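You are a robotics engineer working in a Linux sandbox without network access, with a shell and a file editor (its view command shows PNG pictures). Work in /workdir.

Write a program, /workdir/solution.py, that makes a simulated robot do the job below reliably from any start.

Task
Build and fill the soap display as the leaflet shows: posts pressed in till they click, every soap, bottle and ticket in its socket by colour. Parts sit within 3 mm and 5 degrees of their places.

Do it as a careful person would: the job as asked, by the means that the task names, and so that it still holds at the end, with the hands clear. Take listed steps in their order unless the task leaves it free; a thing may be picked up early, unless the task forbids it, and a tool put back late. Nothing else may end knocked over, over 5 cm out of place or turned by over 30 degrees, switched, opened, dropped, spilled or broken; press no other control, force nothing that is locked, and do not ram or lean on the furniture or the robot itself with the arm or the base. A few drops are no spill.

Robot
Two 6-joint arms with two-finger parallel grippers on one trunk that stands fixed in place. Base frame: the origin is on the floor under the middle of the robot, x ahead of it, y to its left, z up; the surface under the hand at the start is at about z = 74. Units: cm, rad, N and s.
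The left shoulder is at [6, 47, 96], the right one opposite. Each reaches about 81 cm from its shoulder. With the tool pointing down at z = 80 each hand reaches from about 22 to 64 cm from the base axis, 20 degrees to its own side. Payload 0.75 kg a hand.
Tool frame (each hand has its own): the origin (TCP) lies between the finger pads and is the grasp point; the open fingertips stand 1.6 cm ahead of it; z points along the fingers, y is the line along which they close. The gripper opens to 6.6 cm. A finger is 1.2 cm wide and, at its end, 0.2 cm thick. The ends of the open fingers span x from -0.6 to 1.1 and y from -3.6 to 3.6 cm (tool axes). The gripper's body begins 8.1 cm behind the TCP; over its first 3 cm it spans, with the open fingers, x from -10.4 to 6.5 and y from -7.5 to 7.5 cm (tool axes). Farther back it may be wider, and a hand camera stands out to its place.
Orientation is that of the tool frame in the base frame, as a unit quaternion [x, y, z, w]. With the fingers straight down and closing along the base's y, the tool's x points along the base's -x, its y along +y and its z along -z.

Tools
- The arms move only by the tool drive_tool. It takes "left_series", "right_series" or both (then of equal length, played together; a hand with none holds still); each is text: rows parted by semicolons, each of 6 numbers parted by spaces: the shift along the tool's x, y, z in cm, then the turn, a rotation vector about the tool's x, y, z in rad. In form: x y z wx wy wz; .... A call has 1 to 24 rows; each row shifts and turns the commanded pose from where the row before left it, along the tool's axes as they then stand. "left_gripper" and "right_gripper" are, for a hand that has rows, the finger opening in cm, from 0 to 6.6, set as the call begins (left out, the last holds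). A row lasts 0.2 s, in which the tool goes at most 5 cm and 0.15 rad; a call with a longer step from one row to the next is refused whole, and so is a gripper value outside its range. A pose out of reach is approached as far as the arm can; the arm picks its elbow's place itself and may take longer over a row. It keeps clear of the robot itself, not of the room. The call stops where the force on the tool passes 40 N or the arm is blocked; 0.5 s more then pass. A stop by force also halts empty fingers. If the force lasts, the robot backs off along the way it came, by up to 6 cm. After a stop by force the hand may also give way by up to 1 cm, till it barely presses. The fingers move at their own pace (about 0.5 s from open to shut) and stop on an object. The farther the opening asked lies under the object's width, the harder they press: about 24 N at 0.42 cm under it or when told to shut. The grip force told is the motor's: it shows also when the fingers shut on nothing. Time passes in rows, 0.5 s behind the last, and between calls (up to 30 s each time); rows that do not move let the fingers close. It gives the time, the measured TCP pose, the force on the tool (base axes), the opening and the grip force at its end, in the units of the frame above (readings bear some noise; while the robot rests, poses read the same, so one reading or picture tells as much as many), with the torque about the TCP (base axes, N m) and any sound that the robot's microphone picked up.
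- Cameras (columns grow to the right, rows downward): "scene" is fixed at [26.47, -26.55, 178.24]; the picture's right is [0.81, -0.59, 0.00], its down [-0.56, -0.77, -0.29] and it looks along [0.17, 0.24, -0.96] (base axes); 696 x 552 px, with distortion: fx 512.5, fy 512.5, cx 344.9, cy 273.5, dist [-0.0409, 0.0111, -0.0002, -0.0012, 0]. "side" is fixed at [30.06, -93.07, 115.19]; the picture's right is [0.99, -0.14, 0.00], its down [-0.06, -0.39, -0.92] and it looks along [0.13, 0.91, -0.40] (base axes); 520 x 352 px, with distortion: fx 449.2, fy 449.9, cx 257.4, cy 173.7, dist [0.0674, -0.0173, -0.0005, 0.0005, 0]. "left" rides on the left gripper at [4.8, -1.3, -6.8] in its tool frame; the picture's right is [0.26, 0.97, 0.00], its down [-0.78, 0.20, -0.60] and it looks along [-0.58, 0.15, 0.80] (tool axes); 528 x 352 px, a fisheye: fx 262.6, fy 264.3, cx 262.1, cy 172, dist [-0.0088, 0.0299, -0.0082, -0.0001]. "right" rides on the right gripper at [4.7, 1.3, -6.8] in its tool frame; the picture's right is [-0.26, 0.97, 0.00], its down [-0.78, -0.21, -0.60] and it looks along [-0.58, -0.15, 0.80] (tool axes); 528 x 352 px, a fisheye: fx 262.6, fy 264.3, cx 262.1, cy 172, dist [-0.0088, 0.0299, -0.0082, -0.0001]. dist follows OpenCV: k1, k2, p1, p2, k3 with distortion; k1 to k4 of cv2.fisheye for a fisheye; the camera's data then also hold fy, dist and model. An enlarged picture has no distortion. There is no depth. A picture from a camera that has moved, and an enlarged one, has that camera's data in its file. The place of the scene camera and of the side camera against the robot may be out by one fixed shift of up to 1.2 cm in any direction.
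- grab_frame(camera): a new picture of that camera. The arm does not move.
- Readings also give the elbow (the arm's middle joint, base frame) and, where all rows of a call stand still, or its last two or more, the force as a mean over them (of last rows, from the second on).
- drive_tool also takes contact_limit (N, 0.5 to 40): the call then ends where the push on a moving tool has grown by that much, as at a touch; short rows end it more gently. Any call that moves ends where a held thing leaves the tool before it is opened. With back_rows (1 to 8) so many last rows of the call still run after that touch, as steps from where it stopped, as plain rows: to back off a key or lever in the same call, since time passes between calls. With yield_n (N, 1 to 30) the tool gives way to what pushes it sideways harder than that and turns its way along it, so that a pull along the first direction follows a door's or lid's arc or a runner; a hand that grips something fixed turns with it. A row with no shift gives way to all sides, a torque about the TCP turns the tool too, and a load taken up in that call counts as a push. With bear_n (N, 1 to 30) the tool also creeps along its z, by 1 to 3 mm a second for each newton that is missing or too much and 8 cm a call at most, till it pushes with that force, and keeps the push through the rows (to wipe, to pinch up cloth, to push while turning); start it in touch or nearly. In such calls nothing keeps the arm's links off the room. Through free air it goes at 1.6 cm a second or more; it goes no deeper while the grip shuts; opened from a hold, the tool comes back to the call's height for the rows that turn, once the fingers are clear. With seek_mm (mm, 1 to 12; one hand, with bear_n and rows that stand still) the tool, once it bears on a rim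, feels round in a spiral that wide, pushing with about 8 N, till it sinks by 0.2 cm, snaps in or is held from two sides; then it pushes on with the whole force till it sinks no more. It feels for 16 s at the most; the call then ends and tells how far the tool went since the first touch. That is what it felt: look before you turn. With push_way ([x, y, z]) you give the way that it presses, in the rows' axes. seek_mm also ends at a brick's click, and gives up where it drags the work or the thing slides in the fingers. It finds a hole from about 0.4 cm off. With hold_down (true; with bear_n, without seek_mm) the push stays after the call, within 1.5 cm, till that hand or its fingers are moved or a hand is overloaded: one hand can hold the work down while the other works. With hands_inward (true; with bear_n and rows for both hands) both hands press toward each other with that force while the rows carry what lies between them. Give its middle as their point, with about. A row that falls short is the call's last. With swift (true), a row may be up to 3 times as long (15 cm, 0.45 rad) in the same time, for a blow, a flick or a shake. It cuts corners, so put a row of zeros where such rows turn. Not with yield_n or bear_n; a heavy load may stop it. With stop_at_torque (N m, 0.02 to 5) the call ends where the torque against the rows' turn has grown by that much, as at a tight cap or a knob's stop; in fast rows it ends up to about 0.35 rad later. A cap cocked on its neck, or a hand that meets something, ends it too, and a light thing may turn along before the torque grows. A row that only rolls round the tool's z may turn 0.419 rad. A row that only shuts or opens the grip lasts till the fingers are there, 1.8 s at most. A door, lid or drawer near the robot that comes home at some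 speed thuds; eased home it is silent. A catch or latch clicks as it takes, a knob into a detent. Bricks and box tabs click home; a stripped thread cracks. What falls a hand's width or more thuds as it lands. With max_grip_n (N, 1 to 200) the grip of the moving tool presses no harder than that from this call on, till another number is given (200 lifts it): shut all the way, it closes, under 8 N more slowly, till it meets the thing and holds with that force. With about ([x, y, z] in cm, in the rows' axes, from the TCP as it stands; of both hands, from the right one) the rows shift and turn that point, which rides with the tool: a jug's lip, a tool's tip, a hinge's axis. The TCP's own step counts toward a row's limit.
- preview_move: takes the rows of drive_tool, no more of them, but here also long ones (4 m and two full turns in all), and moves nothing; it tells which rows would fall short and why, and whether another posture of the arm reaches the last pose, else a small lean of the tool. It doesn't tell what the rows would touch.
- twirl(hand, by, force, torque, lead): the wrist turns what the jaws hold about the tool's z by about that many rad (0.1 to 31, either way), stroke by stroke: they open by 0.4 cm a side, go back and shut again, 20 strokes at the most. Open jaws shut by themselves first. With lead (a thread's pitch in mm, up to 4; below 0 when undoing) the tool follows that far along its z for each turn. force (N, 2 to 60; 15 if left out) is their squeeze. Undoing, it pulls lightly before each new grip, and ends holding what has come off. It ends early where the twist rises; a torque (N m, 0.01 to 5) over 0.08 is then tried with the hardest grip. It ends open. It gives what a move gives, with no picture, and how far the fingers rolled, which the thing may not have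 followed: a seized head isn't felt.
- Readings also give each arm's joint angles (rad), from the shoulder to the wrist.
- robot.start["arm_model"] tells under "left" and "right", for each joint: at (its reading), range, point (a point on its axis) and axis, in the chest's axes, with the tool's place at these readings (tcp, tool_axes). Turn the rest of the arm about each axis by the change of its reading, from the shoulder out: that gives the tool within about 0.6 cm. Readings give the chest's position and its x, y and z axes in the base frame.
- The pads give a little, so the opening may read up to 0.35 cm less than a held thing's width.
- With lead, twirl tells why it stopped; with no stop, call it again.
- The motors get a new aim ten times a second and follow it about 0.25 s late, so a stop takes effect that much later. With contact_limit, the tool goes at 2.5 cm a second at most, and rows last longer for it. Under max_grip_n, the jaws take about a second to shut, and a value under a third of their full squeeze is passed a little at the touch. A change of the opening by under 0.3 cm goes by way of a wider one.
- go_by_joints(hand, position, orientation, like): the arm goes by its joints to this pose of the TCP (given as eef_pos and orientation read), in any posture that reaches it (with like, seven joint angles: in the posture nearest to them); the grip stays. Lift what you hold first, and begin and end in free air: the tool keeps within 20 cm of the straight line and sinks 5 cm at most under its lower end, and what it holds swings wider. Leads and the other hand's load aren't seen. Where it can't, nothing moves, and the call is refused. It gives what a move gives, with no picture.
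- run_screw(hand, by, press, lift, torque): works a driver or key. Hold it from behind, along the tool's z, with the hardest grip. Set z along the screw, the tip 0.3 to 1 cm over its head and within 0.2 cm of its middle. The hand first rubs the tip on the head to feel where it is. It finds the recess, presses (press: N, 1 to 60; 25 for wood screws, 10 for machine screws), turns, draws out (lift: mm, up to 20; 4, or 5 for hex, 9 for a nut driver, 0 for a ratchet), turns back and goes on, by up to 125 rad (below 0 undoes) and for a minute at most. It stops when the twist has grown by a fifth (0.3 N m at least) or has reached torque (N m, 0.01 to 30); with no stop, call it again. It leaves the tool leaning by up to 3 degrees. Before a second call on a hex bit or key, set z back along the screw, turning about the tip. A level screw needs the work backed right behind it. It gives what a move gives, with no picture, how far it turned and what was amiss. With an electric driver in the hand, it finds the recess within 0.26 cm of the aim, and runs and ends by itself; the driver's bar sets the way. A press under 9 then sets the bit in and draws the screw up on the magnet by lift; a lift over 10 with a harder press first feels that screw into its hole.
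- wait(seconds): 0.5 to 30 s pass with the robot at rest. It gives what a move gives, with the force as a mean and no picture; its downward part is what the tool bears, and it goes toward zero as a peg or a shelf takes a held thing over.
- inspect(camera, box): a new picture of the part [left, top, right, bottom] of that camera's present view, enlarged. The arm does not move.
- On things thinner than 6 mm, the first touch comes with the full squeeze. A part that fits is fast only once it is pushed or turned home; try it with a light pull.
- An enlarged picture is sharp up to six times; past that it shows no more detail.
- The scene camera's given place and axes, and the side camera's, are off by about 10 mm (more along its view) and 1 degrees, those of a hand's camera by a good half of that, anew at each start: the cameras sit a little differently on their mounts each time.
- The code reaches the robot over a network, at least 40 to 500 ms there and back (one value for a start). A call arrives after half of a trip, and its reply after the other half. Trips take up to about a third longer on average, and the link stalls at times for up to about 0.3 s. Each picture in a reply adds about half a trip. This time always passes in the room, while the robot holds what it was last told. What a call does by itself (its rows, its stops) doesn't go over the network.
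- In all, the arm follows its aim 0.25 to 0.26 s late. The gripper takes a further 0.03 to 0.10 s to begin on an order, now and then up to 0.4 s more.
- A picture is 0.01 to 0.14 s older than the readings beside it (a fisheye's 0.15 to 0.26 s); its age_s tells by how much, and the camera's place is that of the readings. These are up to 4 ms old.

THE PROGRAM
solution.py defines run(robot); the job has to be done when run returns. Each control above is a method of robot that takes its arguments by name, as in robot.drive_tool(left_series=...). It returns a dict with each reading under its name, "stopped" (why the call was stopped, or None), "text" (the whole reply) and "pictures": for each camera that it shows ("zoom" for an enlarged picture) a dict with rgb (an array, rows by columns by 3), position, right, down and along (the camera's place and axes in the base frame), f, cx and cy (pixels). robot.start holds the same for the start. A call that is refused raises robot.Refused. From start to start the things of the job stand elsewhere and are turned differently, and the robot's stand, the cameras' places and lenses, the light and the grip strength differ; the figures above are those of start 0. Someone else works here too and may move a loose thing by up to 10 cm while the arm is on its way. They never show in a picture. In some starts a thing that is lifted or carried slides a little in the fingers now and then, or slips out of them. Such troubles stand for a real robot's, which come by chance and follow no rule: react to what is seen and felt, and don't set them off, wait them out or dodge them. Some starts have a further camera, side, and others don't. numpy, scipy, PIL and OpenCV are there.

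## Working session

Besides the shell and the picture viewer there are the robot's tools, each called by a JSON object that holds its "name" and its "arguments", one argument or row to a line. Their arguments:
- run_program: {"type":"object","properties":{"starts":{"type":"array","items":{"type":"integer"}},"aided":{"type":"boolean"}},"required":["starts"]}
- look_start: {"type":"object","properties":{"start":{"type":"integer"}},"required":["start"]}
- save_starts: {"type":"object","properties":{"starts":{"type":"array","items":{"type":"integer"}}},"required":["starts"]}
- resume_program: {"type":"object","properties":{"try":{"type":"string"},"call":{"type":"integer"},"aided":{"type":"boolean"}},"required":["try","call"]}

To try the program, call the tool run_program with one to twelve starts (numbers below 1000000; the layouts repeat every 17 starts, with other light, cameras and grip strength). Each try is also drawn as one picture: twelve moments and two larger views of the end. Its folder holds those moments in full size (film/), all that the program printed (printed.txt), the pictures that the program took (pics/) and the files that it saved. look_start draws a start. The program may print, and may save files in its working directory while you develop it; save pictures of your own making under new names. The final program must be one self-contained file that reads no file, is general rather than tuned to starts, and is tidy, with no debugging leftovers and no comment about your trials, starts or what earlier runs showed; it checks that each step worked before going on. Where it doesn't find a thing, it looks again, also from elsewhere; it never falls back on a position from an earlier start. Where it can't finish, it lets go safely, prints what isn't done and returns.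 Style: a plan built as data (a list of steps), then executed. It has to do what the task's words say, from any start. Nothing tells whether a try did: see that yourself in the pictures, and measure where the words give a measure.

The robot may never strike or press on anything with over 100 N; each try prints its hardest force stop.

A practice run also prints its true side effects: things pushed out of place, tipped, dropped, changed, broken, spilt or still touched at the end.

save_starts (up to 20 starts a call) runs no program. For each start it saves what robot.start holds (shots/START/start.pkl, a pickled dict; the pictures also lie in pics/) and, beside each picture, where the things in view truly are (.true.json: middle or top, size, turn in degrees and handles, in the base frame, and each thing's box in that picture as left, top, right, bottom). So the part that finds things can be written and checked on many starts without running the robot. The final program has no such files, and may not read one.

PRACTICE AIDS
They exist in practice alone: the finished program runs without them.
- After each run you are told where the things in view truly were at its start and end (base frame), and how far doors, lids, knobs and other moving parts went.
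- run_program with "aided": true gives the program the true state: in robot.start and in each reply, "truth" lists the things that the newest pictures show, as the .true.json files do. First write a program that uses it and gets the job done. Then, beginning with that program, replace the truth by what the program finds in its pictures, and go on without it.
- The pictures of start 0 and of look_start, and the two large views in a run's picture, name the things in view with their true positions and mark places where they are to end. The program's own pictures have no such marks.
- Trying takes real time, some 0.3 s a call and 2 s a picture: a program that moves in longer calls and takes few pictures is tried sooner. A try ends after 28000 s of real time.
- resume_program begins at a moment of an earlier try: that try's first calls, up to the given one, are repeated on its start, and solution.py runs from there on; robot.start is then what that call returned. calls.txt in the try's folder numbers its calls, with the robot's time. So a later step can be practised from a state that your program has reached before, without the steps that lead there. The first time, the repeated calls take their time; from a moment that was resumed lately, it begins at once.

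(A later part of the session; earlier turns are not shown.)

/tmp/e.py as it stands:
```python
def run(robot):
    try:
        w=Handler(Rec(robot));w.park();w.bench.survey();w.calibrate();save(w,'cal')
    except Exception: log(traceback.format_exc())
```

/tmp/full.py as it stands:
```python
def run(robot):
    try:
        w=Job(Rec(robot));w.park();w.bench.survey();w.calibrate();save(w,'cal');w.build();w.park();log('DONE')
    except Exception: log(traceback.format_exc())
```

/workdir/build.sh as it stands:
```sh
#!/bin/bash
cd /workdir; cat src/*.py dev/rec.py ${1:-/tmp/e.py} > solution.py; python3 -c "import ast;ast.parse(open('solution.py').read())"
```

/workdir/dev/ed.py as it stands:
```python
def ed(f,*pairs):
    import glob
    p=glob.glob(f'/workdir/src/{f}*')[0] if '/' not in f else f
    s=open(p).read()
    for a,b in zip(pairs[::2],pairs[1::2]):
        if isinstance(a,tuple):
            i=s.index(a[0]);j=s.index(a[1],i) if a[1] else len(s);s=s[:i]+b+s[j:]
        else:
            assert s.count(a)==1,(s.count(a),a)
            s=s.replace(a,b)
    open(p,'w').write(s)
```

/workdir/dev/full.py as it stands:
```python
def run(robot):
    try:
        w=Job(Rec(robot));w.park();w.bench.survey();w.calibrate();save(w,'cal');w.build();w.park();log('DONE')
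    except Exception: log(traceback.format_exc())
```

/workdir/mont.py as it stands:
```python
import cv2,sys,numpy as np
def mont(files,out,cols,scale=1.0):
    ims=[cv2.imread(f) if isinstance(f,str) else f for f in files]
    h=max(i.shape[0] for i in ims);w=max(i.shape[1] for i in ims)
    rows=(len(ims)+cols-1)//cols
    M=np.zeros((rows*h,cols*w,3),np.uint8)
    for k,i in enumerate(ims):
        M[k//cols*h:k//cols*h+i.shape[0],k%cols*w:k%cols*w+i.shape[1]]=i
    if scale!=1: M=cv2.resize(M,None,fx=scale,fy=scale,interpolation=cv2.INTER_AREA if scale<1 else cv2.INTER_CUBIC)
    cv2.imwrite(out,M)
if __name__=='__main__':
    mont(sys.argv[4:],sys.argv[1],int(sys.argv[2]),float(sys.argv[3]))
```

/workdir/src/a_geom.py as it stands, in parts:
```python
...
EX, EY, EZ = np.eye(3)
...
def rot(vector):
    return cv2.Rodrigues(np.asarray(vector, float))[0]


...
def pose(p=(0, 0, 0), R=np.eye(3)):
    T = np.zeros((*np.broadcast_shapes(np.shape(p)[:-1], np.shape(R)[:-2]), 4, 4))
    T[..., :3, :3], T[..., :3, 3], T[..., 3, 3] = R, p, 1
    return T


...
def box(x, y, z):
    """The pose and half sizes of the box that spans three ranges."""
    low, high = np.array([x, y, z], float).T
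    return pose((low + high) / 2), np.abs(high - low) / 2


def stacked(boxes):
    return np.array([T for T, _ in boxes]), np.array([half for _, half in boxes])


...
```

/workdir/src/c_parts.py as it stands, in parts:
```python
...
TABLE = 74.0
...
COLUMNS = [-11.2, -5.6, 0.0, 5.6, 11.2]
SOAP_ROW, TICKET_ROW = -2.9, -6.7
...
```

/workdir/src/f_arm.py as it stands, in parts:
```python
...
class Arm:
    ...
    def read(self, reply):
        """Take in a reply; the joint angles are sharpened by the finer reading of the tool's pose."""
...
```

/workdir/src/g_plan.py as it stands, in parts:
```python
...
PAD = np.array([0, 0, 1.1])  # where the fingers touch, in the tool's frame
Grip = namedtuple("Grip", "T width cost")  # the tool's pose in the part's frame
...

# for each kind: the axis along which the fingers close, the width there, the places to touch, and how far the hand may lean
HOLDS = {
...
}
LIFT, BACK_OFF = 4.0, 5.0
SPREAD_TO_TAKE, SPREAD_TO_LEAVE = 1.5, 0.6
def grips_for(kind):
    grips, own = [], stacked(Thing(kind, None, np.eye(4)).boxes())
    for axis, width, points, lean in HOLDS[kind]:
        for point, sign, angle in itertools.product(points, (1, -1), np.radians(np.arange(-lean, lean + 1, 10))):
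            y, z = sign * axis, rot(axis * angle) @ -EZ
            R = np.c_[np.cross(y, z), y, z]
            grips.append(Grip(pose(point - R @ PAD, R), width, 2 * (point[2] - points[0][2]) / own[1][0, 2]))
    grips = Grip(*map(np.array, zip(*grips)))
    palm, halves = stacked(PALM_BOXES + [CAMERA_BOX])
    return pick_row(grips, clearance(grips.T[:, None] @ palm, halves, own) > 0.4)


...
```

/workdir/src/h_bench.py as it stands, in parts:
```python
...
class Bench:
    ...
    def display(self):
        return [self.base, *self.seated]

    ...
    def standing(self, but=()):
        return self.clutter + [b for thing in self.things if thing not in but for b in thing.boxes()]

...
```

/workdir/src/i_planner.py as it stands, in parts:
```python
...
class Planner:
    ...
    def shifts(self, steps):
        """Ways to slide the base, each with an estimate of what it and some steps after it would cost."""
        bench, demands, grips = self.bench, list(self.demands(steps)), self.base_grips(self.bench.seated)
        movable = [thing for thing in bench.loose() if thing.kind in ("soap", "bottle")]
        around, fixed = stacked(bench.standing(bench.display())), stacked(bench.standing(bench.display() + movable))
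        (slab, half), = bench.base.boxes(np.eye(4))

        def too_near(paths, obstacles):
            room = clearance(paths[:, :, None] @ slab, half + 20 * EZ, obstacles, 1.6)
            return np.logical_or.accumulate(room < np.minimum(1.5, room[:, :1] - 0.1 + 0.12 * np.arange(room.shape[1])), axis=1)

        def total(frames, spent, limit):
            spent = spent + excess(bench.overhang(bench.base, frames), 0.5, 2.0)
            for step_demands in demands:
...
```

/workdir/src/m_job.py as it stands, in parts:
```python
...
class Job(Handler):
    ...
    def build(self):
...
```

```bash
cd /workdir && python3 - <<'E'
exec(open('/workdir/dev/ed.py').read())
ed('g_',('# for each kind: the axis','LIFT, BACK_OFF'),'''# for each kind: the axis along which the fingers close, the width there, the places to touch (x, y and z values, the
# best first), how far the hand may lean (degrees), and a cost
HOLDS = {
    "base": [(EY, 3.92, (COLUMNS[::2], [-6.24], [-0.3]), 50, 0), (EX, 1.22, ([-13.9, 13.9], [SOAP_ROW], [-0.3]), 30, 0)],
    "support": [(EY, 5.2, ([-0.45, 0.45], [0], [3.0, 3.8, 4.6]), 130, 0), (EY, 3.2, ([-0.45, 0.45], [0], [6.4]), 110, 3),
                (EZ, 5.5, ([-0.45, 0.45], [-2.5, 2.5], [2.75]), 180, 3)],
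    "shelf": [(EY, 5.2, ([0], [0], [0.9, 1.2]), 80, 0), (EY, 5.2, ([-2.5, 2.5], [0], [0.9, 1.2]), 80, 2)],
    "post": [(EX, 1.6, ([0], [-0.3, 0.3], [10.5, 12, 14]), 130, 0), (EY, 1.4, ([-0.3, 0.3], [0], [10.5, 12, 14]), 130, 0)],
    "header": [(EY, 0.6, ([0], [0], [4.8, 5.7]), 90, 0), (EY, 0.6, ([-2.5, 2.5], [0], [4.8, 5.7]), 90, 2)],
    "bottle": [(EX, 3.2, ([0], [0], [4.4, 5.4]), 110, 0)],
    "soap": [(EX, 4.0, ([0], [-0.45, 0, 0.45], [4.4, 5.0, 5.5]), 110, 0), (EY, 2.6, ([0], [0], [4.4, 5.2]), 110, 0)],
    "ticket": [(EX, 3.3, ([0], [0], [2.2, 2.6]), 110, 0), (EY, 0.5, ([0], [0], [2.2, 2.6]), 110, 0),
               (EX, 3.3, ([0], [-0.45, 0.45], [2.2]), 130, 4)],
}
''',('    for axis, width, points, lean','    grips = Grip('),'''    for axis, width, places, lean, cost in HOLDS[kind]:
        for *point, sign, angle in itertools.product(*places, (1, -1), np.radians(np.arange(-lean, lean + 1, 10))):
            y, z = sign * axis, rot(axis * angle) @ (EX if axis[2] else -EZ)
            R = np.c_[np.cross(y, z), y, z]
            grips.append(Grip(pose(point - R @ PAD, R), width, cost + 2 * (point[2] - places[2][0]) / own[1][0, 2]))
''')
ed('i_','("soap", "bottle")]','("shelf", "soap", "bottle")]',
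'''        around, fixed = stacked(bench.standing(bench.display())), stacked(bench.standing(bench.display() + movable))
''','''        strip = [box((0, bench.near_edge + 6), (-60, 60), (TABLE, TABLE + 1)) for thing in movable if thing.kind == "shelf"]
        around, fixed = stacked(bench.standing(bench.display())), stacked(bench.standing(bench.display() + movable) + strip)
''')
E
dev/pt | cut -c1-200 | awk 'NR%4==1||NR%4==2||/inf/'; ./build.sh dev/full.py
```

```text
170 (49,-8,-86) 
   r>(46,-9,-93) [3s] su:r3 su:r2 sh:r1 
171 (52,-10,-95) 
   r>(49,-12,-91) [4s] su:r3 su:r4 sh:r1 
172 (53,2,-96) 
   l>(44,2,-93) [7s] Rr su:l2 su:r3 sh:l2 
173 (54,-6,-90) 
   r>(50,-7,-100) [6s] su:r6 su:r5 sh:r2 
174 (47,2,-89) 
   r>(46,-3,-87) [6s] su:r7 su:r2 sh:r2 
179 (49,4,99) 
   r>(46,0,81) [4s] su:r0 su:r4 sh:l1 
177 (45,8,-93) 
   l>(40,8,-92) [6s] Rr su:l4 su:r1 sh:l1 
181 (57,-2,-89) 
   aside wood shelf (40,-2,95) r>(55,-4,-86) [8s] Rr su:l4 su:r8 sh:linf 
182 (49,5,91) 
   [4s] su:r1 Rr su:l1 sh:l1 
   r>(41,-6,50) r>(43,-13,41) r>(40,-7,6) r>(40,-2,-13) r>(39,-14,-57) l>(44,-0,-111) [6s] bo:l0 bo:l0 bo:l1 bo:l1 so:linf so:l2 so:l2 so:l2 so:l3 ti:l0 ti:l0 ti:l0 ti:l1 ti:l2
183 (55,1,86) 
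   l>(51,3,102) [2s] su:r2 Rr su:l3 sh:l2 
185 (57,-8,-81) 
   aside wood shelf (36,-11,-99) r>(51,-9,-102) [4s] su:r4 su:r1 sh:r2 
186 (44,-6,-93) 
   [4s] su:r2 su:r2 sh:r1 
```

{"name": "run_program", "arguments": {
  "starts": [186,170,179,177],
  "aided": true
}}

```text
start 186: the program ran to its end; ended at 255 s after 155 calls; force stops 0; side effects: none; picture: runs/015_start186/film.png
truly, at the start (base frame, cm): display base middle [44.3, -9.3, 75.1], turned -93.0 degrees; shelf support middle [30.6, -43.2, 74.6], turned 94.0 degrees; shelf support middle [43.3, -44.4, 74.6], turned 116.0 degrees; bottle shelf middle [28.8, -5.3, 74.9], turned -84.0 degrees; header board middle [53.0, -38.0, 77.9], turned -90.0 degrees; pink soap box middle [37.1, 30.9, 77.3], turned 40.0 degrees; pink price ticket middle [31.7, 12.5, 76.1], turned -90.0 degrees; yellow soap box middle [49.9, 9.4, 77.3], turned 178.0 degrees; yellow price ticket middle [43.1, 12.5, 76.1], turned -90.0 degrees; green soap box middle [54.6, 16.7, 77.3], turned 87.0 degrees; green price ticket middle [35.5, 12.5, 76.1], turned -90.0 degrees; blue soap box middle [55.5, 31.7, 77.3], turned -15.0 degrees; blue price ticket middle [27.9, 12.5, 76.1], turned -90.0 degrees; purple soap box middle [37.3, 21.7, 77.3], turned 1.0 degrees; purple price ticket middle [39.3, 12.5, 76.1], turned -90.0 degrees; orange hand wash bottle middle [46.4, 24.6, 78.6], turned 80.0 degrees
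truly, at the end (base frame, cm): display base middle [44.3, -9.3, 75.1], turned -93.0 degrees; shelf support middle [47.6, 2.8, 78.9], turned 87.0 degrees; shelf support middle [46.3, -21.7, 78.9], turned 87.0 degrees; bottle shelf middle [46.9, -9.5, 82.6], turned -93.0 degrees; header board middle [53.0, -38.0, 77.9], turned -90.0 degrees; pink soap box middle [37.1, 30.9, 77.3], turned 40.0 degrees; pink price ticket middle [31.7, 12.5, 76.1], turned -90.0 degrees; yellow soap box middle [49.9, 9.4, 77.3], turned 178.0 degrees; yellow price ticket middle [43.1, 12.5, 76.1], turned -90.0 degrees; green soap box middle [54.6, 16.7, 77.3], turned 87.0 degrees; green price ticket middle [35.5, 12.5, 76.1], turned -90.0 degrees; blue soap box middle [55.5, 31.7, 77.3], turned -15.0 degrees; blue price ticket middle [27.9, 12.5, 76.1], turned -90.0 degrees; purple soap box middle [37.3, 21.7, 77.3], turned 1.0 degrees; purple price ticket middle [39.3, 12.5, 76.1], turned -90.0 degrees; orange hand wash bottle middle [46.4, 24.6, 78.6], turned 80.0 degrees

start 170: the program ran to its end; ended at 338 s after 244 calls; force stops 0; side effects: soap header is still touched; picture: runs/015_start170/film.png
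truly, at the start (base frame, cm): display base middle [50.8, -6.7, 75.1], turned -87.0 degrees; shelf support middle [35.2, -40.3, 74.6], turned 117.0 degrees; shelf support middle [45.7, -45.1, 74.6], turned 84.0 degrees; bottle shelf middle [33.6, -6.9, 74.9], turned 97.0 degrees; header board middle [58.0, -38.0, 77.9], turned -90.0 degrees; pink soap box middle [43.2, 24.6, 77.3], turned -72.0 degrees; pink price ticket middle [36.7, 12.5, 76.1], turned -90.0 degrees; yellow soap box middle [33.3, 23.4, 77.3], turned 20.0 degrees; yellow price ticket middle [48.1, 12.5, 76.1], turned -90.0 degrees; green soap box middle [56.2, 20.0, 77.3], turned 130.0 degrees; green price ticket middle [40.5, 12.5, 76.1], turned -90.0 degrees; blue soap box middle [63.4, 5.3, 77.3], turned -116.0 degrees; blue price ticket middle [32.9, 12.5, 76.1], turned -90.0 degrees; purple soap box middle [49.8, 25.5, 77.3], turned 37.0 degrees; purple price ticket middle [44.3, 12.5, 76.1], turned -90.0 degrees; orange hand wash bottle middle [62.4, 27.2, 78.6], turned 4.0 degrees
truly, at the end (base frame, cm): display base middle [48.7, -7.8, 75.1], turned -94.0 degrees; shelf support middle [52.1, 4.3, 78.9], turned 86.0 degrees; shelf support middle [50.4, -20.2, 78.9], turned 86.0 degrees; bottle shelf middle [51.2, -7.9, 82.6], turned 86.0 degrees; header board middle [54.2, -8.7, 101.9], turned -89.0 degrees; pink soap box middle [43.2, 24.6, 77.3], turned -72.0 degrees; pink price ticket middle [36.7, 12.5, 76.1], turned -90.0 degrees; yellow soap box middle [33.3, 23.4, 77.3], turned 20.0 degrees; yellow price ticket middle [48.1, 12.5, 76.1], turned -90.0 degrees; green soap box middle [56.2, 20.0, 77.3], turned 130.0 degrees; green price ticket middle [40.5, 12.5, 76.1], turned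 -90.0 degrees; blue soap box middle [63.4, 5.3, 77.3], turned -116.0 degrees; blue price ticket middle [32.9, 12.5, 76.1], turned -90.0 degrees; purple soap box middle [49.8, 25.5, 77.3], turned 37.0 degrees; purple price ticket middle [44.3, 12.5, 76.1], turned -90.0 degrees; orange hand wash bottle middle [62.4, 27.2, 78.6], turned 4.0 degrees

start 179: the program ran to its end; ended at 463 s after 330 calls; force stops 0; side effects: soap base is still touched; picture: runs/015_start179/film.png
truly, at the start (base frame, cm): display base middle [49.8, 3.4, 75.1], turned 98.0 degrees; shelf support middle [34.9, -37.9, 74.6], turned 76.0 degrees; shelf support middle [50.4, -34.8, 74.6], turned 117.0 degrees; bottle shelf middle [31.8, -0.5, 74.9], turned 77.0 degrees; header board middle [58.0, -28.0, 77.9], turned -90.0 degrees; pink soap box middle [56.5, 28.1, 77.3], turned 82.0 degrees; pink price ticket middle [36.7, 22.5, 76.1], turned -90.0 degrees; yellow soap box middle [29.7, 43.5, 77.3], turned -19.0 degrees; yellow price ticket middle [48.1, 22.5, 76.1], turned -90.0 degrees; green soap box middle [41.2, 31.9, 77.3], turned -130.0 degrees; green price ticket middle [40.5, 22.5, 76.1], turned -90.0 degrees; blue soap box middle [30.4, 29.2, 77.3], turned 166.0 degrees; blue price ticket middle [32.9, 22.5, 76.1], turned -90.0 degrees; purple soap box middle [49.8, 30.2, 77.3], turned -51.0 degrees; purple price ticket middle [44.3, 22.5, 76.1], turned -90.0 degrees; orange hand wash bottle middle [44.6, 39.7, 78.6], turned -80.0 degrees
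truly, at the end (base frame, cm): display base middle [43.6, -18.6, 75.1], turned 56.0 degrees; shelf support middle [34.7, -27.4, 78.9], turned 56.0 degrees; shelf support middle [48.3, -6.9, 78.9], turned 56.0 degrees; bottle shelf middle [41.4, -17.1, 82.6], turned 57.0 degrees; header board middle [37.5, -16.0, 99.0], turned -124.0 degrees; pink soap box middle [56.5, 28.1, 77.3], turned 82.0 degrees; pink price ticket middle [36.7, 22.5, 76.1], turned -90.0 degrees; yellow soap box middle [29.7, 43.5, 77.3], turned -19.0 degrees; yellow price ticket middle [48.1, 22.5, 76.1], turned -90.0 degrees; green soap box middle [41.2, 31.9, 77.3], turned -130.0 degrees; green price ticket middle [40.5, 22.5, 76.1], turned -90.0 degrees; blue soap box middle [30.4, 29.2, 77.3], turned 166.0 degrees; blue price ticket middle [32.9, 22.5, 76.1], turned -90.0 degrees; purple soap box middle [49.8, 30.2, 77.3], turned -51.0 degrees; purple price ticket middle [44.3, 22.5, 76.1], turned -90.0 degrees; orange hand wash bottle middle [44.6, 39.7, 78.6], turned -80.0 degrees

start 177: the program ran to its end; ended at 1145 s after 715 calls; force stops 0; side effects: soap ticket green is still touched; soap wash is still touched; picture: runs/015_start177/film.png
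truly, at the start (base frame, cm): display base middle [46.6, 9.0, 75.1], turned -95.0 degrees; shelf support middle [32.9, -31.5, 74.6], turned 112.0 degrees; shelf support middle [42.6, -30.2, 74.6], turned 98.0 degrees; bottle shelf middle [28.0, 3.9, 74.9], turned -91.0 degrees; header board middle [58.0, -23.0, 77.9], turned -90.0 degrees; pink soap box middle [52.8, 42.1, 77.3], turned -20.0 degrees; pink price ticket middle [36.7, 27.5, 76.1], turned -90.0 degrees; yellow soap box middle [28.9, 47.8, 77.3], turned -19.0 degrees; yellow price ticket middle [48.1, 27.5, 76.1], turned -90.0 degrees; green soap box middle [33.0, 35.3, 77.3], turned 153.0 degrees; green price ticket middle [40.5, 27.5, 76.1], turned -90.0 degrees; blue soap box middle [65.7, 19.6, 77.3], turned -139.0 degrees; blue price ticket middle [32.9, 27.5, 76.1], turned -90.0 degrees; purple soap box middle [30.0, 21.9, 77.3], turned -60.0 degrees; purple price ticket middle [44.3, 27.5, 76.1], turned -90.0 degrees; orange hand wash bottle middle [44.2, 47.5, 78.6], turned 0.0 degrees
truly, at the end (base frame, cm): display base middle [38.8, 8.0, 75.1], turned -101.0 degrees; shelf support middle [38.9, -4.6, 78.9], turned 79.0 degrees; shelf support middle [43.8, 19.5, 78.9], turned -101.0 degrees; bottle shelf middle [41.4, 7.4, 82.6], turned -102.0 degrees; header board middle [45.5, 7.7, 99.0], turned -101.0 degrees; pink soap box middle [38.3, 19.6, 78.3], turned -101.0 degrees; pink price ticket middle [34.5, 20.3, 76.7], turned -101.0 degrees; yellow soap box middle [37.2, 14.0, 78.3], turned -101.0 degrees; yellow price ticket middle [33.4, 14.8, 76.7], turned 78.0 degrees; green soap box middle [36.0, 8.5, 78.3], turned -101.0 degrees; green price ticket middle [32.2, 9.3, 79.5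], turned 79.0 degrees; blue soap box middle [35.0, 3.1, 78.3], turned -101.0 degrees; blue price ticket middle [32.9, 27.5, 76.1], turned -90.0 degrees; purple soap box middle [33.9, -2.5, 78.3], turned 78.0 degrees; purple price ticket middle [44.3, 27.5, 76.1], turned -90.0 degrees; orange hand wash bottle middle [43.0, 15.4, 86.9], turned 92.0 degrees
```

```bash
cd /workdir
for s in 186 170 179 177; do echo "--- $s"; dev/lg 015_start$s | grep -v '^ *File\|^ *[~^]\|^ *self\|^ *w=' | tail -7 | cut -c1-260; done; dev/lg 015_start177 | grep -v rehearsed | head -100 | cut -c1-200
```

```text
--- 186
[150 242] rehearsed [44.343 -5.712] -93.241 0 [] 1.835 1.973
[150 242] === carry white post (-8.0, 6.6, 0 right arm .815 pad [. -.3 10.5] dir [. .9 -.3]
[155 254] sight white post .051 3 [-.27 -.552 .093]
[155 254] Traceback (most recent call last:
 raise Trouble(f"the {thing} is no longer where it was"
<run_path>.Trouble: the white post is no longer where it was

--- 170
[242 337] measure [[.14, 3.]] base [0] [. . .] sd [.21 .5 .33]
[242 337] owners [[-.6, .03, -.01], [.0, .0, .0]] [[.36, 9.], [., .]]
[242 337] Traceback (most recent call last:
 seat = self.gauge(move
 raise Trouble(f"the {thing} is not to be seen in the hand"
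<run_path>.Trouble: the teal header is not to be seen in the hand

--- 179
[319 445] === slide right arm [-13.9 -2.9 -.3] [-2.818 17.609 -1.64]
[323 456] sight wood base .836 143 [.077 -.039 -.001]
[329 463] shut [-.6 .05 -1.1] .0 1.22
[329 463] Traceback (most recent call last:
 raise Trouble(f"the fingers did not close on the {thing} as they should"
<run_path>.Trouble: the fingers did not close on the wood base as they should

--- 177
[702 1135] shut [.02 -.05 -.03] 3.2 3.3
[709 1144] measure [[.27, 17.], [.31, 16.]] base [78, 56] [.058 -.087 -.] sd [.07 .16 .1]
[709 1144] Traceback (most recent call last:
 seat = self.gauge(move
 raise Trouble(f"the {thing} is not to be seen in the hand"
<run_path>.Trouble: the green ticket is not to be seen in the hand

[10 7] ends wood base [.77, .31] [-.006 .004 1.]
[11 7] ends white post [.84, .94] [1. -.003 .]
[12 7] ends white post [.86, .98] [.99 -.143 .003]
[80 133] bundle [.67, .73, .77, .85, .82, .77, .74, .83, .83, .79, .78, .74, .75, .79, .79, .8, .81, .71, .87] [-.16 -.194 -.051 .002 -.002 .]
[80 133] cal [.01 .03 .03 .07 .01 .06 .07 .04 .03 .08 .05 .05 .08 .05 .08 .06 .05 .03]
[80 133] saved cal real 209 
[80 133] === carry wood support None right arm 10.172 pad [-.4 . 3.] dir [1. . .2]
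[83 150] sight wood support .92 103 [-.103 .062 -.006]
[86 155] shut [.04 .1 -.12] 5.08 5.2
[89 161] set down [-.07 .14 .33 .01 -. .]
[93 166] sight wood support .777 87 [-.078 .131 -.013]
[93 166] saved real 246 
[93 166] === carry wood support None right arm 9.603 pad [-.4 . 3.] dir [1. . -.]
[96 171] sight wood support .894 84 [-.031 -.046 -.001]
[99 177] shut [.05 .01 .11] 5.08 5.2
[102 182] set down [-.1 -.09 -.14 -. . .]
[106 187] sight wood support .832 79 [-.129 -.048 -.005]
[106 187] saved real 274 
[106 187] === carry wood support (-12.3, 2.6, 0 left arm 6.073 pad [-.5 . 6.4] dir [.8 . -.6]
[111 196] sight wood support .941 95 [-.009 .055 .001]
[114 201] shut [.04 -.06 .05] 3.08 3.2
[115 203] refused swing [.843 .573 1.802 1.093 .713 1.246] [.144 .382 1.581 .955 1.277 -1.841]
[122 217] measure [[.89, 76.], [.65, 71.], [.87, 110.]] base [145, 64, 107] [-.012 -.092 -.002] sd [.06 .06 .02]
[122 217] gauge: pad at [-.43 . 6.88] was [-.45 . 6.4] turn [-. .01 -.] off [-.2 -.14 2.01 -.01 .01 .] 3.08
[123 221] peck to .5 [.06 .07 .97 .01 -.01 .] [-. 1. 7.] 
[124 222] peck to -.6 [.23 .03 -.02 . -.01 .01] [-8. 2. 9.] 
[124 222] SEATED wood support pecks 1
[130 227] measure [[.87, 75.], [.68, 62.], [.83, 92.]] base [216, 59, 112] [.004 -.015 .001] sd [.06 .06 .02]
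[130 227] verify [-.05 .03 -.07 . . .]
[130 227] saved real 331 TRUTH shelf support [. -.1 -.] tilt 180
[130 227] === carry wood support (12.3, 2.6, 0 right arm .487 pad [.5 -. 3.] dir [-.9 . -.5]
[135 237] sight wood support .988 80 [.048 .075 .002]
[138 242] shut [.07 .07 .01] 5.08 5.2
[145 250] measure [[.94, 66.], [.56, 71.], [.53, 46.]] base [180, 81, 120] [-.022 -.003 .001] sd [.05 .06 .02]
[145 250] gauge: pad at [.35 .16 2.89] was [.45 -. 3.] turn [-. .01 .] off [.15 -.22 2.55 -.01 -.02 -.] 5.08
[146 254] peck to .5 [-.01 .02 1.01 -. .01 -.] [-10. -9. 11.] 
[147 255] peck to -.6 [-.54 .06 1.03 . .03 .01] [-11. -8. 16.] 
[148 258] peck to .5 [.09 -.12 1.06 -. .01 -.] [-8. -5. 8.] 
[149 260] peck to .5 [.1 .07 1.05 -. .01 -.] [-9. -5. 9.] 
[153 261] measure [[.96, 68.], [.69, 88.], [.57, 50.]] base [174, 84, 114] [-.016 .01 .] sd [.05 .06 .02]
[153 261] gauge: pad at [.32 .17 2.84] was [.35 .16 2.89] turn [-. .15 .01] off [.58 .1 2.36 -.01 -.15 -.01] 5.08
[154 265] peck to .5 [.16 -.1 .93 -. .01 -.] [-9. -6. 8.] 
[155 266] peck to -.6 [.12 -.03 -.02 -. .01 .] [-10. -8. 10.] 
[155 266] SEATED wood support pecks 4
[161 271] measure [[.98, 58.], [.71, 76.], [.59, 65.]] base [87, 87, 147] [-.011 -.005 .] sd [.06 .06 .02]
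[161 271] verify [.05 .07 -.05 -. -.01 .]
[161 271] saved real 396 TRUTH shelf support [. .2 -.] tilt 180
[161 271] === carry wood shelf (0, 2.6, 5.5 left arm 1.358 pad [. . .9] dir [.2 . -1.]
[166 281] sight wood shelf .992 132 [.113 .219 .]
[171 289] shut [-.09 -.03 -.05] 5.16 5.2
[178 297] measure [[.98, 126.], [.95, 187.]] base [62, 66] [.072 .036 .] sd [.04 .05 .02]
[178 297] owners [[.11, -.03, -.0], [.01, .11, .01]] [[.75, 12.], [.65, 17.]]
[178 297] gauge: pad at [-.13 .03 .93] was [. . .9] turn [-. -.01 .] off [.13 .02 2.48 -. -. .01] 5.16
[179 300] peck to .5 [.12 .02 .74 . -.01 -.] [3. -3. 6.] 
[180 302] peck to -.6 [.34 .06 .75 . -.02 .] [-1. 1. 17.] 
[181 304] peck to .5 [-.07 -.14 .73 -. -. -.] [3. -3. 7.] 
[182 305] peck to -.6 [.13 -.06 .72 .01 -.01 .] [3. -2. 16.] 
[183 307] peck to .5 [-.09 .04 .72 . -.01 -.] [-1. -1. 8.] 
[184 308] peck to -.6 [.01 .06 .68 .01 -.01 .] [1. -2. 17.] 
[187 310] measure [[.95, 121.], [.95, 182.]] base [58, 72] [.024 -.006 -.] sd [.04 .05 .02]
[187 310] owners [[-.01, -.0, .0], [-.04, -.02, -.0]] [[.6, 6.], [.6, 6.]]
[187 310] gauge: pad at [-.14 -. 1.61] was [-.13 .03 .93] turn [.01 .01 -.] off [-.1 -.06 1.12 -.02 .02 .] 5.12
[188 313] peck to .5 [-.29 -.1 .25 -. . -.] [2. -2. 2.] 
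[189 315] peck to -.6 [-.08 -.03 .03 . -.01 -.] [6. -5. 13.] 
[189 315] SEATED wood shelf pecks 4
[195 320] measure [[.99, 133.], [.94, 196.], [.89, 115.]] base [117, 74, 182] [-.044 -.021 .] sd [.04 .04 .02]
[195 320] owners [[.18, -.05, -.01], [-.02, -.05, -.0]] [[.25, 4.], [.69, 41.]]
[195 320] verify [-.06 -.02 .02 -. -. -.]
[195 320] saved real 473 TRUTH bottle shelf [-. -.1 .] tilt 0
[195 320] === carry purple soap None left arm .008 pad [. .4 4.4] dir [-. -.3 -.9]
[199 334] sight purple soap .973 36 [.004 -.004 .003]
[202 340] shut [-.02 -.08 -.1] 3.92 4.0
[207 348] set down [.18 -.14 .09 -.01 -.01 -.]
[211 353] sight purple soap .973 36 [-.033 -.023 -.]
[211 353] === slide left arm [. -6.2 -.3] [-4.764 -1.515 .06]
[216 362] sight wood base .992 121 [-.013 .117 -.001]
[219 367] shut [-.02 .01 -.14] 3.92 3.92
[220 369] behind [-1.98 -1.26 .01 -. .02 -.02] [16. -8. -7.] 3.92
[221 370] behind [-1.51 -1.18 -. -.01 .02 -.05] [14. -2. -7.] 3.92
[222 371] behind [-.36 -.51 -.03 -.01 .01 -.06] [9. 4. -1.] 3.92
[227 377] slid: to plan [-.032 .709 .059] to felt [.021 .022 .004] [(0.992, 124, (0.8571428571428571, 138]
[227 377] saved real 553 TRUTH bottle shelf [-.1 .1 .] tilt 0
[227 377] === slide left arm [. -6.2 -.3] [-7.476 -.605 .004]
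[231 391] sight wood base .994 161 [-.032 .1 .001]
[237 401] shut [.03 -.15 .04] 3.92 3.92
[238 403] behind [-1.83 -.73 .01 .01 .01 -.03] [13. -7. -9.] 3.92
[239 404] behind [-1.24 -.62 -.02 .01 .01 -.05] [13. -4. -6.] 3.92
[240 406] behind [-.37 -.36 -.04 -. .01 -.05] [12. -3. -9.] 3.92
[245 411] slid: to plan [-.16 .522 .057] to felt [-.081 -.05 .009] [(0.99375, 159, (0.9289940828402367, 157]
[245 411] saved real 604 TRUTH bottle shelf [.1 .1 .] tilt 0
[245 411] === carry white post None right arm 10.719 pad [. .3 10.5] dir [. -1. -.]
[249 425] sight white post .989 91 [.144 .019 -.]
[252 430] shut [.1 -.13 -.06] 1.48 1.6
[256 438] set down [.14 .17 .08 .01 -. .]
[260 443] sight white post .989 91 [-.16 .097 -.01]
[260 443] saved real 653 TRUTH bottle shelf [.1 .1 .] tilt 0
[260 443] === carry white post (-8.0, 6.6, 0 left arm 6.931 pad [-. -.3 14.] dir [. .8 -.6]
[267 454] sight white post .909 120 [-.022 .11 -.003]
[271 460] shut [.07 .12 -.26] 1.48 1.6
[278 469] measure [[.75, 50.], [.79, 85.], [.75, 131.]] base [14, 53, 38] [.06 .015 .002] sd [.07 .06 .04]
```

```bash
cd /workdir && for s in 186 170 179 177; do echo "--- $s"; dev/lg 015_start$s | grep 'SEATED\|TRUTH\|verify' | cut -d']' -f2- | tr '\n' ' ' | sed 's/SEATED/\n/g; s/saved//g; s/ real//g'| cut -c1-130; echo; done; dev/lg 015_start177 | grep -v rehearsed | sed -n '101,135p' | cut -c1-160
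```

```text
--- 186
 
 wood support pecks 1  verify [-.04 .05 -.02 -. -. -.01]   262 TRUTH shelf support [-.1 .1 -.] tilt 180  
 wood support pecks 2  verify [.02 .03 -.08 . . .01]   316 TRUTH shelf support [-. . -.] tilt 180  
 wood shelf pecks 2  verify [.02 -.05 .03 . . -.]   370 TRUTH bottle shelf [.1 . .] tilt 0 

--- 170
 
 wood support pecks 3  verify [-.03 .04 -.03 -.01 -. .01]   267 TRUTH shelf support [-. -.1 -.] tilt 180  
 wood support pecks 2  verify [.06 .05 -.03 . -.01 -.01]   308 TRUTH shelf support [-. -. -.] tilt 180  
 wood shelf pecks 2  verify [-.07 .01 .01 -.01 . -.]   348 TRUTH bottle shelf [-.1 -.1 .] tilt 0  
 white post pecks 1  verify [-.04 .04 .08 -. . .01]  
 white post pecks 1  verify [.01 .02 -.01 -. -. .01] 

--- 179
 
 wood support pecks 1  verify [-.04 -.02 . -. .01 -.]   280 TRUTH shelf support [. .1 -.] tilt 180  
 wood support pecks 1  verify [.06 -. . . -. -.]   321 TRUTH shelf support [.1 -.1 -.] tilt 180  
 wood shelf pecks 10  verify [-.01 -.03 .03 . -. -.]   420 TRUTH bottle shelf [. . .] tilt 0  
 white post pecks 9  verify [.14 -.07 .05 -. -. .03]  
 white post pecks 1  verify [.06 .04 .05 -. . -.02]  
 teal header pecks 4  verify [-.12 .15 .11 .01 . .]   680 TRUTH header board [-.2 . .] tilt 0   733 TRUTH header board [-1.3 -.1 .

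--- 177
 
 wood support pecks 1  verify [-.05 .03 -.07 . . .]   331 TRUTH shelf support [. -.1 -.] tilt 180  
 wood support pecks 4  verify [.05 .07 -.05 -. -.01 .]   396 TRUTH shelf support [. .2 -.] tilt 180  
 wood shelf pecks 4  verify [-.06 -.02 .02 -. -. -.]   473 TRUTH bottle shelf [-. -.1 .] tilt 0   553 TRUTH bottle shelf [-.1 .1 .
 white post pecks 16  verify [.01 . .15 . -. -.02]  
 white post pecks 3  verify [-.11 .07 .14 . . -.01]  
 teal header pecks 1  verify [-.35 .01 -.04 .01 -. -.]   925 TRUTH header board [-.3 .1 .] tilt 0   967 TRUTH header board [-1. . 
 orange bottle pecks 1  verify [-.03 -.13 -.04 -.01 -.01 -.]   1037 TRUTH orange hand wash bottle [-. -. .] tilt 0  
 white bottle pecks 1  verify [.1 .03 -.03 -.01 -.01 .]  
 white bottle pecks 1  verify [.09 -.01 -. -.01 . .]  
 orange bottle pecks 7  verify [.01 -.03 -.05 -. -.01 .]  
 pink soap pecks 1  verify [.01 .09 .05 . . -.01]   1256 TRUTH pink soap box [. .2 .] tilt 0  
 yellow soap pecks 1  verify [.07 .04 .01 -.01 -. -.]   1320 TRUTH yellow soap box [. .2 .] tilt 0  
 green soap pecks 1  verify [.05 .1 .02 . -. -.]   1357 TRUTH green soap box [. .1 .] tilt 0  
 blue soap pecks 1  verify [.03 .04 .04 -. -. -.]   1405 TRUTH blue soap box [-. . .] tilt 0  
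 purple soap pecks 1  verify [.08 .08 .03 -. -. -.01]   1453 TRUTH purple soap box [. .1 .] tilt 0  
 pink ticket pecks 1  verify [-.03 -.28 -.33 -.07 .04 -.03]   1489 TRUTH pink price ticket [-.1 .1 .] tilt 0  
 yellow ticket pecks 2  verify [.01 .04 .02 . -. -.01]   1548 TRUTH yellow price ticket [-. .1 .] tilt 0 

[278 469] gauge: pad at [.03 -.44 13.8] was [-. -.3 14.] turn [-.01 . -.] off [.36 .06 2.92 .01 -.01 -.01] 1.48
[279 472] peck to .6 [.08 .38 1.19 .01 -.01 -.] [-2. 3. 8.] 
[280 474] peck to .6 [.08 .26 1.32 .02 -. -.01] [-3. 1. 11.] 
[281 476] peck to .6 [-.04 .05 1.3 .02 . .] [-. 1. 10.] 
[282 478] peck to -1.3 [.54 1.3 1.22 .05 -.01 -.] [-1. 2. 24.] 
[286 480] measure [[.7, 40.], [.71, 74.], [.78, 103.]] base [9, 50, 42] [.014 -.057 -.001] sd [.07 .07 .05]
[286 480] gauge: pad at [.04 -.4 13.77] was [.03 -.44 13.8] turn [.01 -.11 .01] off [-.58 -1.32 2.44 -.1 .02 .01] 1.48
[287 484] peck to .6 [-.42 -.71 1.23 .02 -. .01] [-1. . 10.] 
[288 486] peck to .6 [-.05 -.54 1.22 .01 -. -.] [-. -. 10.] 
[289 488] peck to .6 [-.14 -.18 1.22 .01 .01 -.] [-3. 3. 8.] 
[293 489] measure [[.81, 44.], [.77, 85.], [.79, 119.]] base [9, 56, 38] [-.017 .029 .] sd [.07 .06 .04]
[293 489] gauge: pad at [.04 -.41 13.73] was [.04 -.4 13.77] turn [-. -.03 .] off [-.19 -.61 2.35 -.03 .01 -.01] 1.48
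[294 493] peck to .6 [.23 .05 1.28 .02 -. .] [-. . 10.] 
[295 495] peck to .6 [.02 -.12 1.27 .01 -. -.] [-2. 1. 9.] 
[296 497] peck to .6 [.11 -.02 1.27 .01 -. -.] [-. 1. 9.] 
[300 498] measure [[.79, 42.], [.81, 89.], [.78, 119.]] base [9, 60, 34] [-.013 .018 .] sd [.07 .06 .04]
[300 498] gauge: pad at [.04 -.37 13.68] was [.04 -.41 13.73] turn [-.01 -.04 -.01] off [.13 -.63 2.44 -.04 -.01 -.01] 1.48
[301 502] peck to .6 [.13 .04 1.32 .01 -.01 .01] [-1. . 8.] 
[302 504] peck to .6 [.17 .08 1.33 .01 -.01 .01] [-. 1. 9.] 
[303 506] peck to .6 [.31 .21 1.29 .02 -. -.] [-1. -1. 9.] 
[307 507] measure [[.81, 43.], [.77, 86.], [.81, 121.]] base [7, 52, 33] [.018 -.031 .001] sd [.07 .07 .05]
[307 507] gauge: pad at [.04 -.37 13.73] was [.04 -.37 13.68] turn [. -.03 -.] off [-.15 -.54 2.15 -.03 .01 .01] 1.48
[308 511] peck to .6 [-.31 .05 1.24 .01 -.01 .] [. 2. 8.] 
[309 513] peck to .6 [-.18 -.35 1.23 .01 -. -.] [-2. 2. 10.] 
[310 515] peck to .6 [.07 -.28 1.25 .01 -.01 -.] [. -. 8.] 
[314 516] measure [[.8, 40.], [.75, 82.], [.75, 116.]] base [6, 53, 28] [-.031 .015 -.001] sd [.07 .07 .05]
[314 516] gauge: pad at [.04 -.36 13.68] was [.04 -.37 13.73] turn [-. -.03 .] off [-.14 -.53 2.37 -.03 .01 -.] 1.48
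[315 520] peck to .6 [-.17 .07 .85 . -. .] [1. -2. 4.] 
[316 522] peck to -1.3 [.02 .67 .18 .03 -.01 .01] [-7. 5. 18.] SNAP
[316 522] SEATED white post pecks 16
[322 527] measure [[.9, 65.], [.73, 80.], [.76, 146.]] base [39, 45, 30] [-.026 .046 .001] sd [.07 .07 .06]
[322 527] verify [.01 . .15 . -. -.02]
[322 527] saved real 795 
[322 527] === carry white post None right arm 5.621 pad [. .3 10.5] dir [-. -1. -.]
[326 534] sight white post .935 87 [-.053 -.083 -.001]
```

```bash
cd /workdir && python3 mont.py v/a.png 3 1 runs/015_start186/fit/0155* runs/015_start170/fit/0242* runs/015_start179/fit/0323* runs/015_start177/fit/0709* runs/015_start177/fit/0145_m_1*
```

```text
(no output)
```

View /workdir/v/a.png

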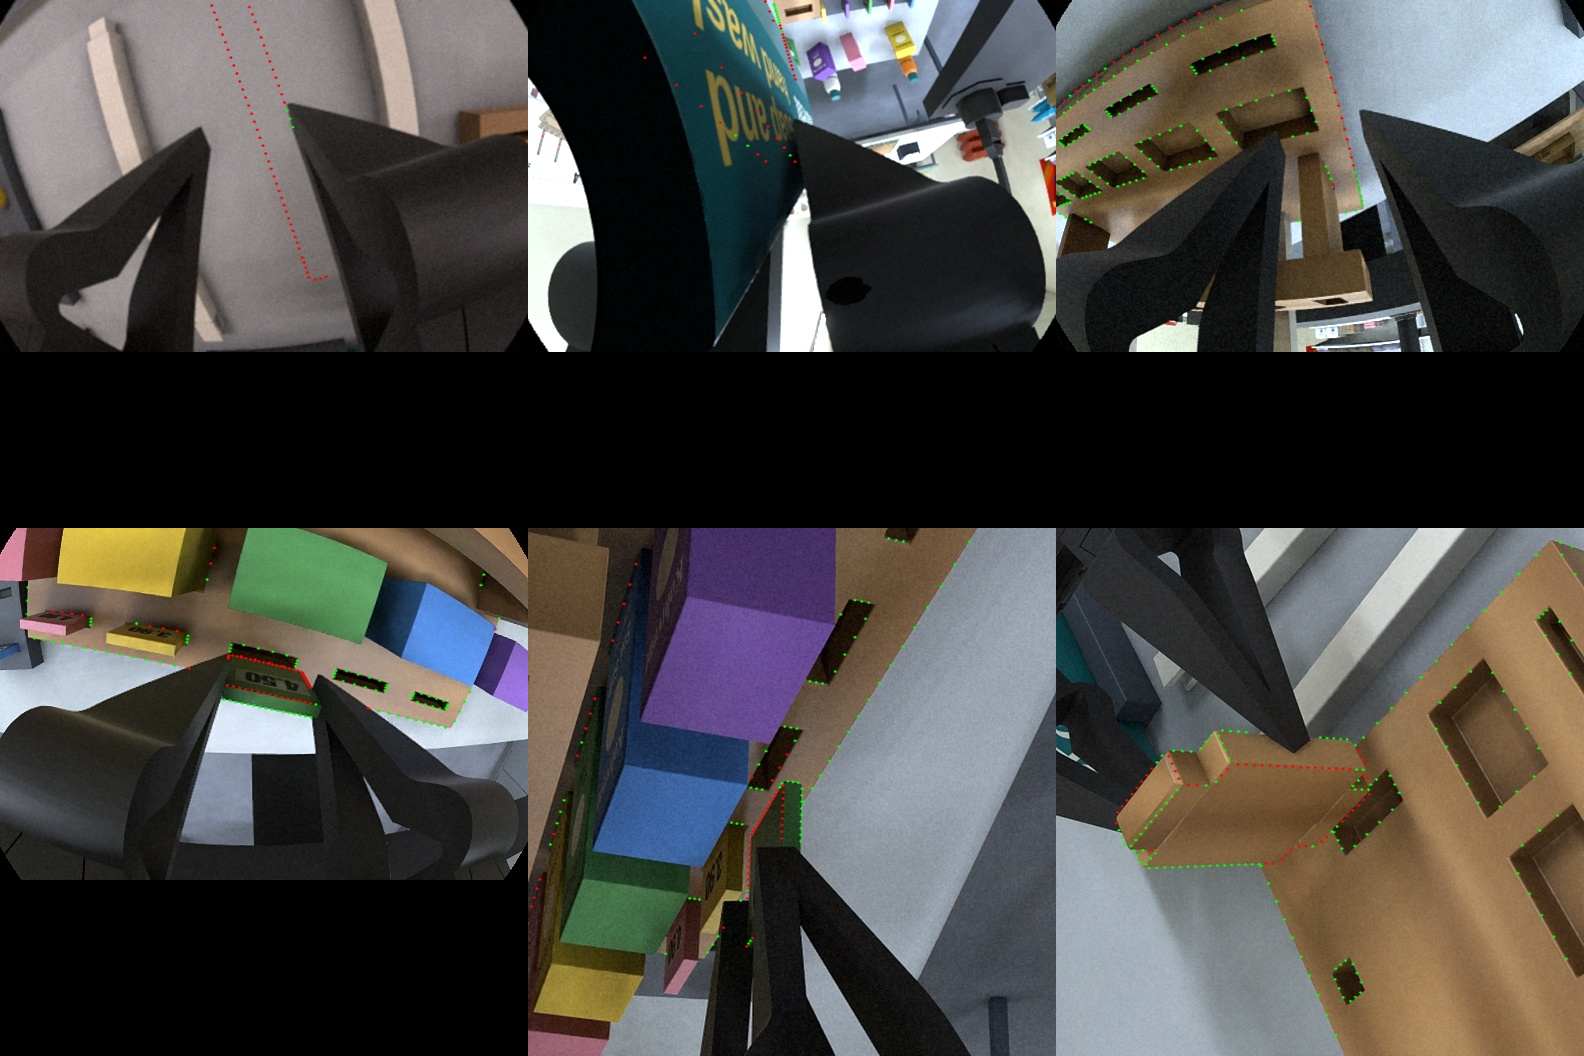

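```bash
cd /workdir && wc -l src/*.py dev/*.py
```

```text
   144 src/a_geom.py
   113 src/b_kin.py
   122 src/c_parts.py
   264 src/d_vision.py
   106 src/e_survey.py
   146 src/f_arm.py
   157 src/g_plan.py
   143 src/h_bench.py
   253 src/i_planner.py
   102 src/j_work.py
    89 src/k_watch.py
   143 src/l_handle.py
    31 src/m_job.py
    19 dev/calib1.py
    25 dev/calib2.py
    11 dev/ed.py
    25 dev/exp1.py
    23 dev/exp_head.py
    26 dev/fric.py
     4 dev/full.py
    73 dev/lib.py
    49 dev/meas.py
    28 dev/plan_test.py
    78 dev/rec.py
  2174 total
```

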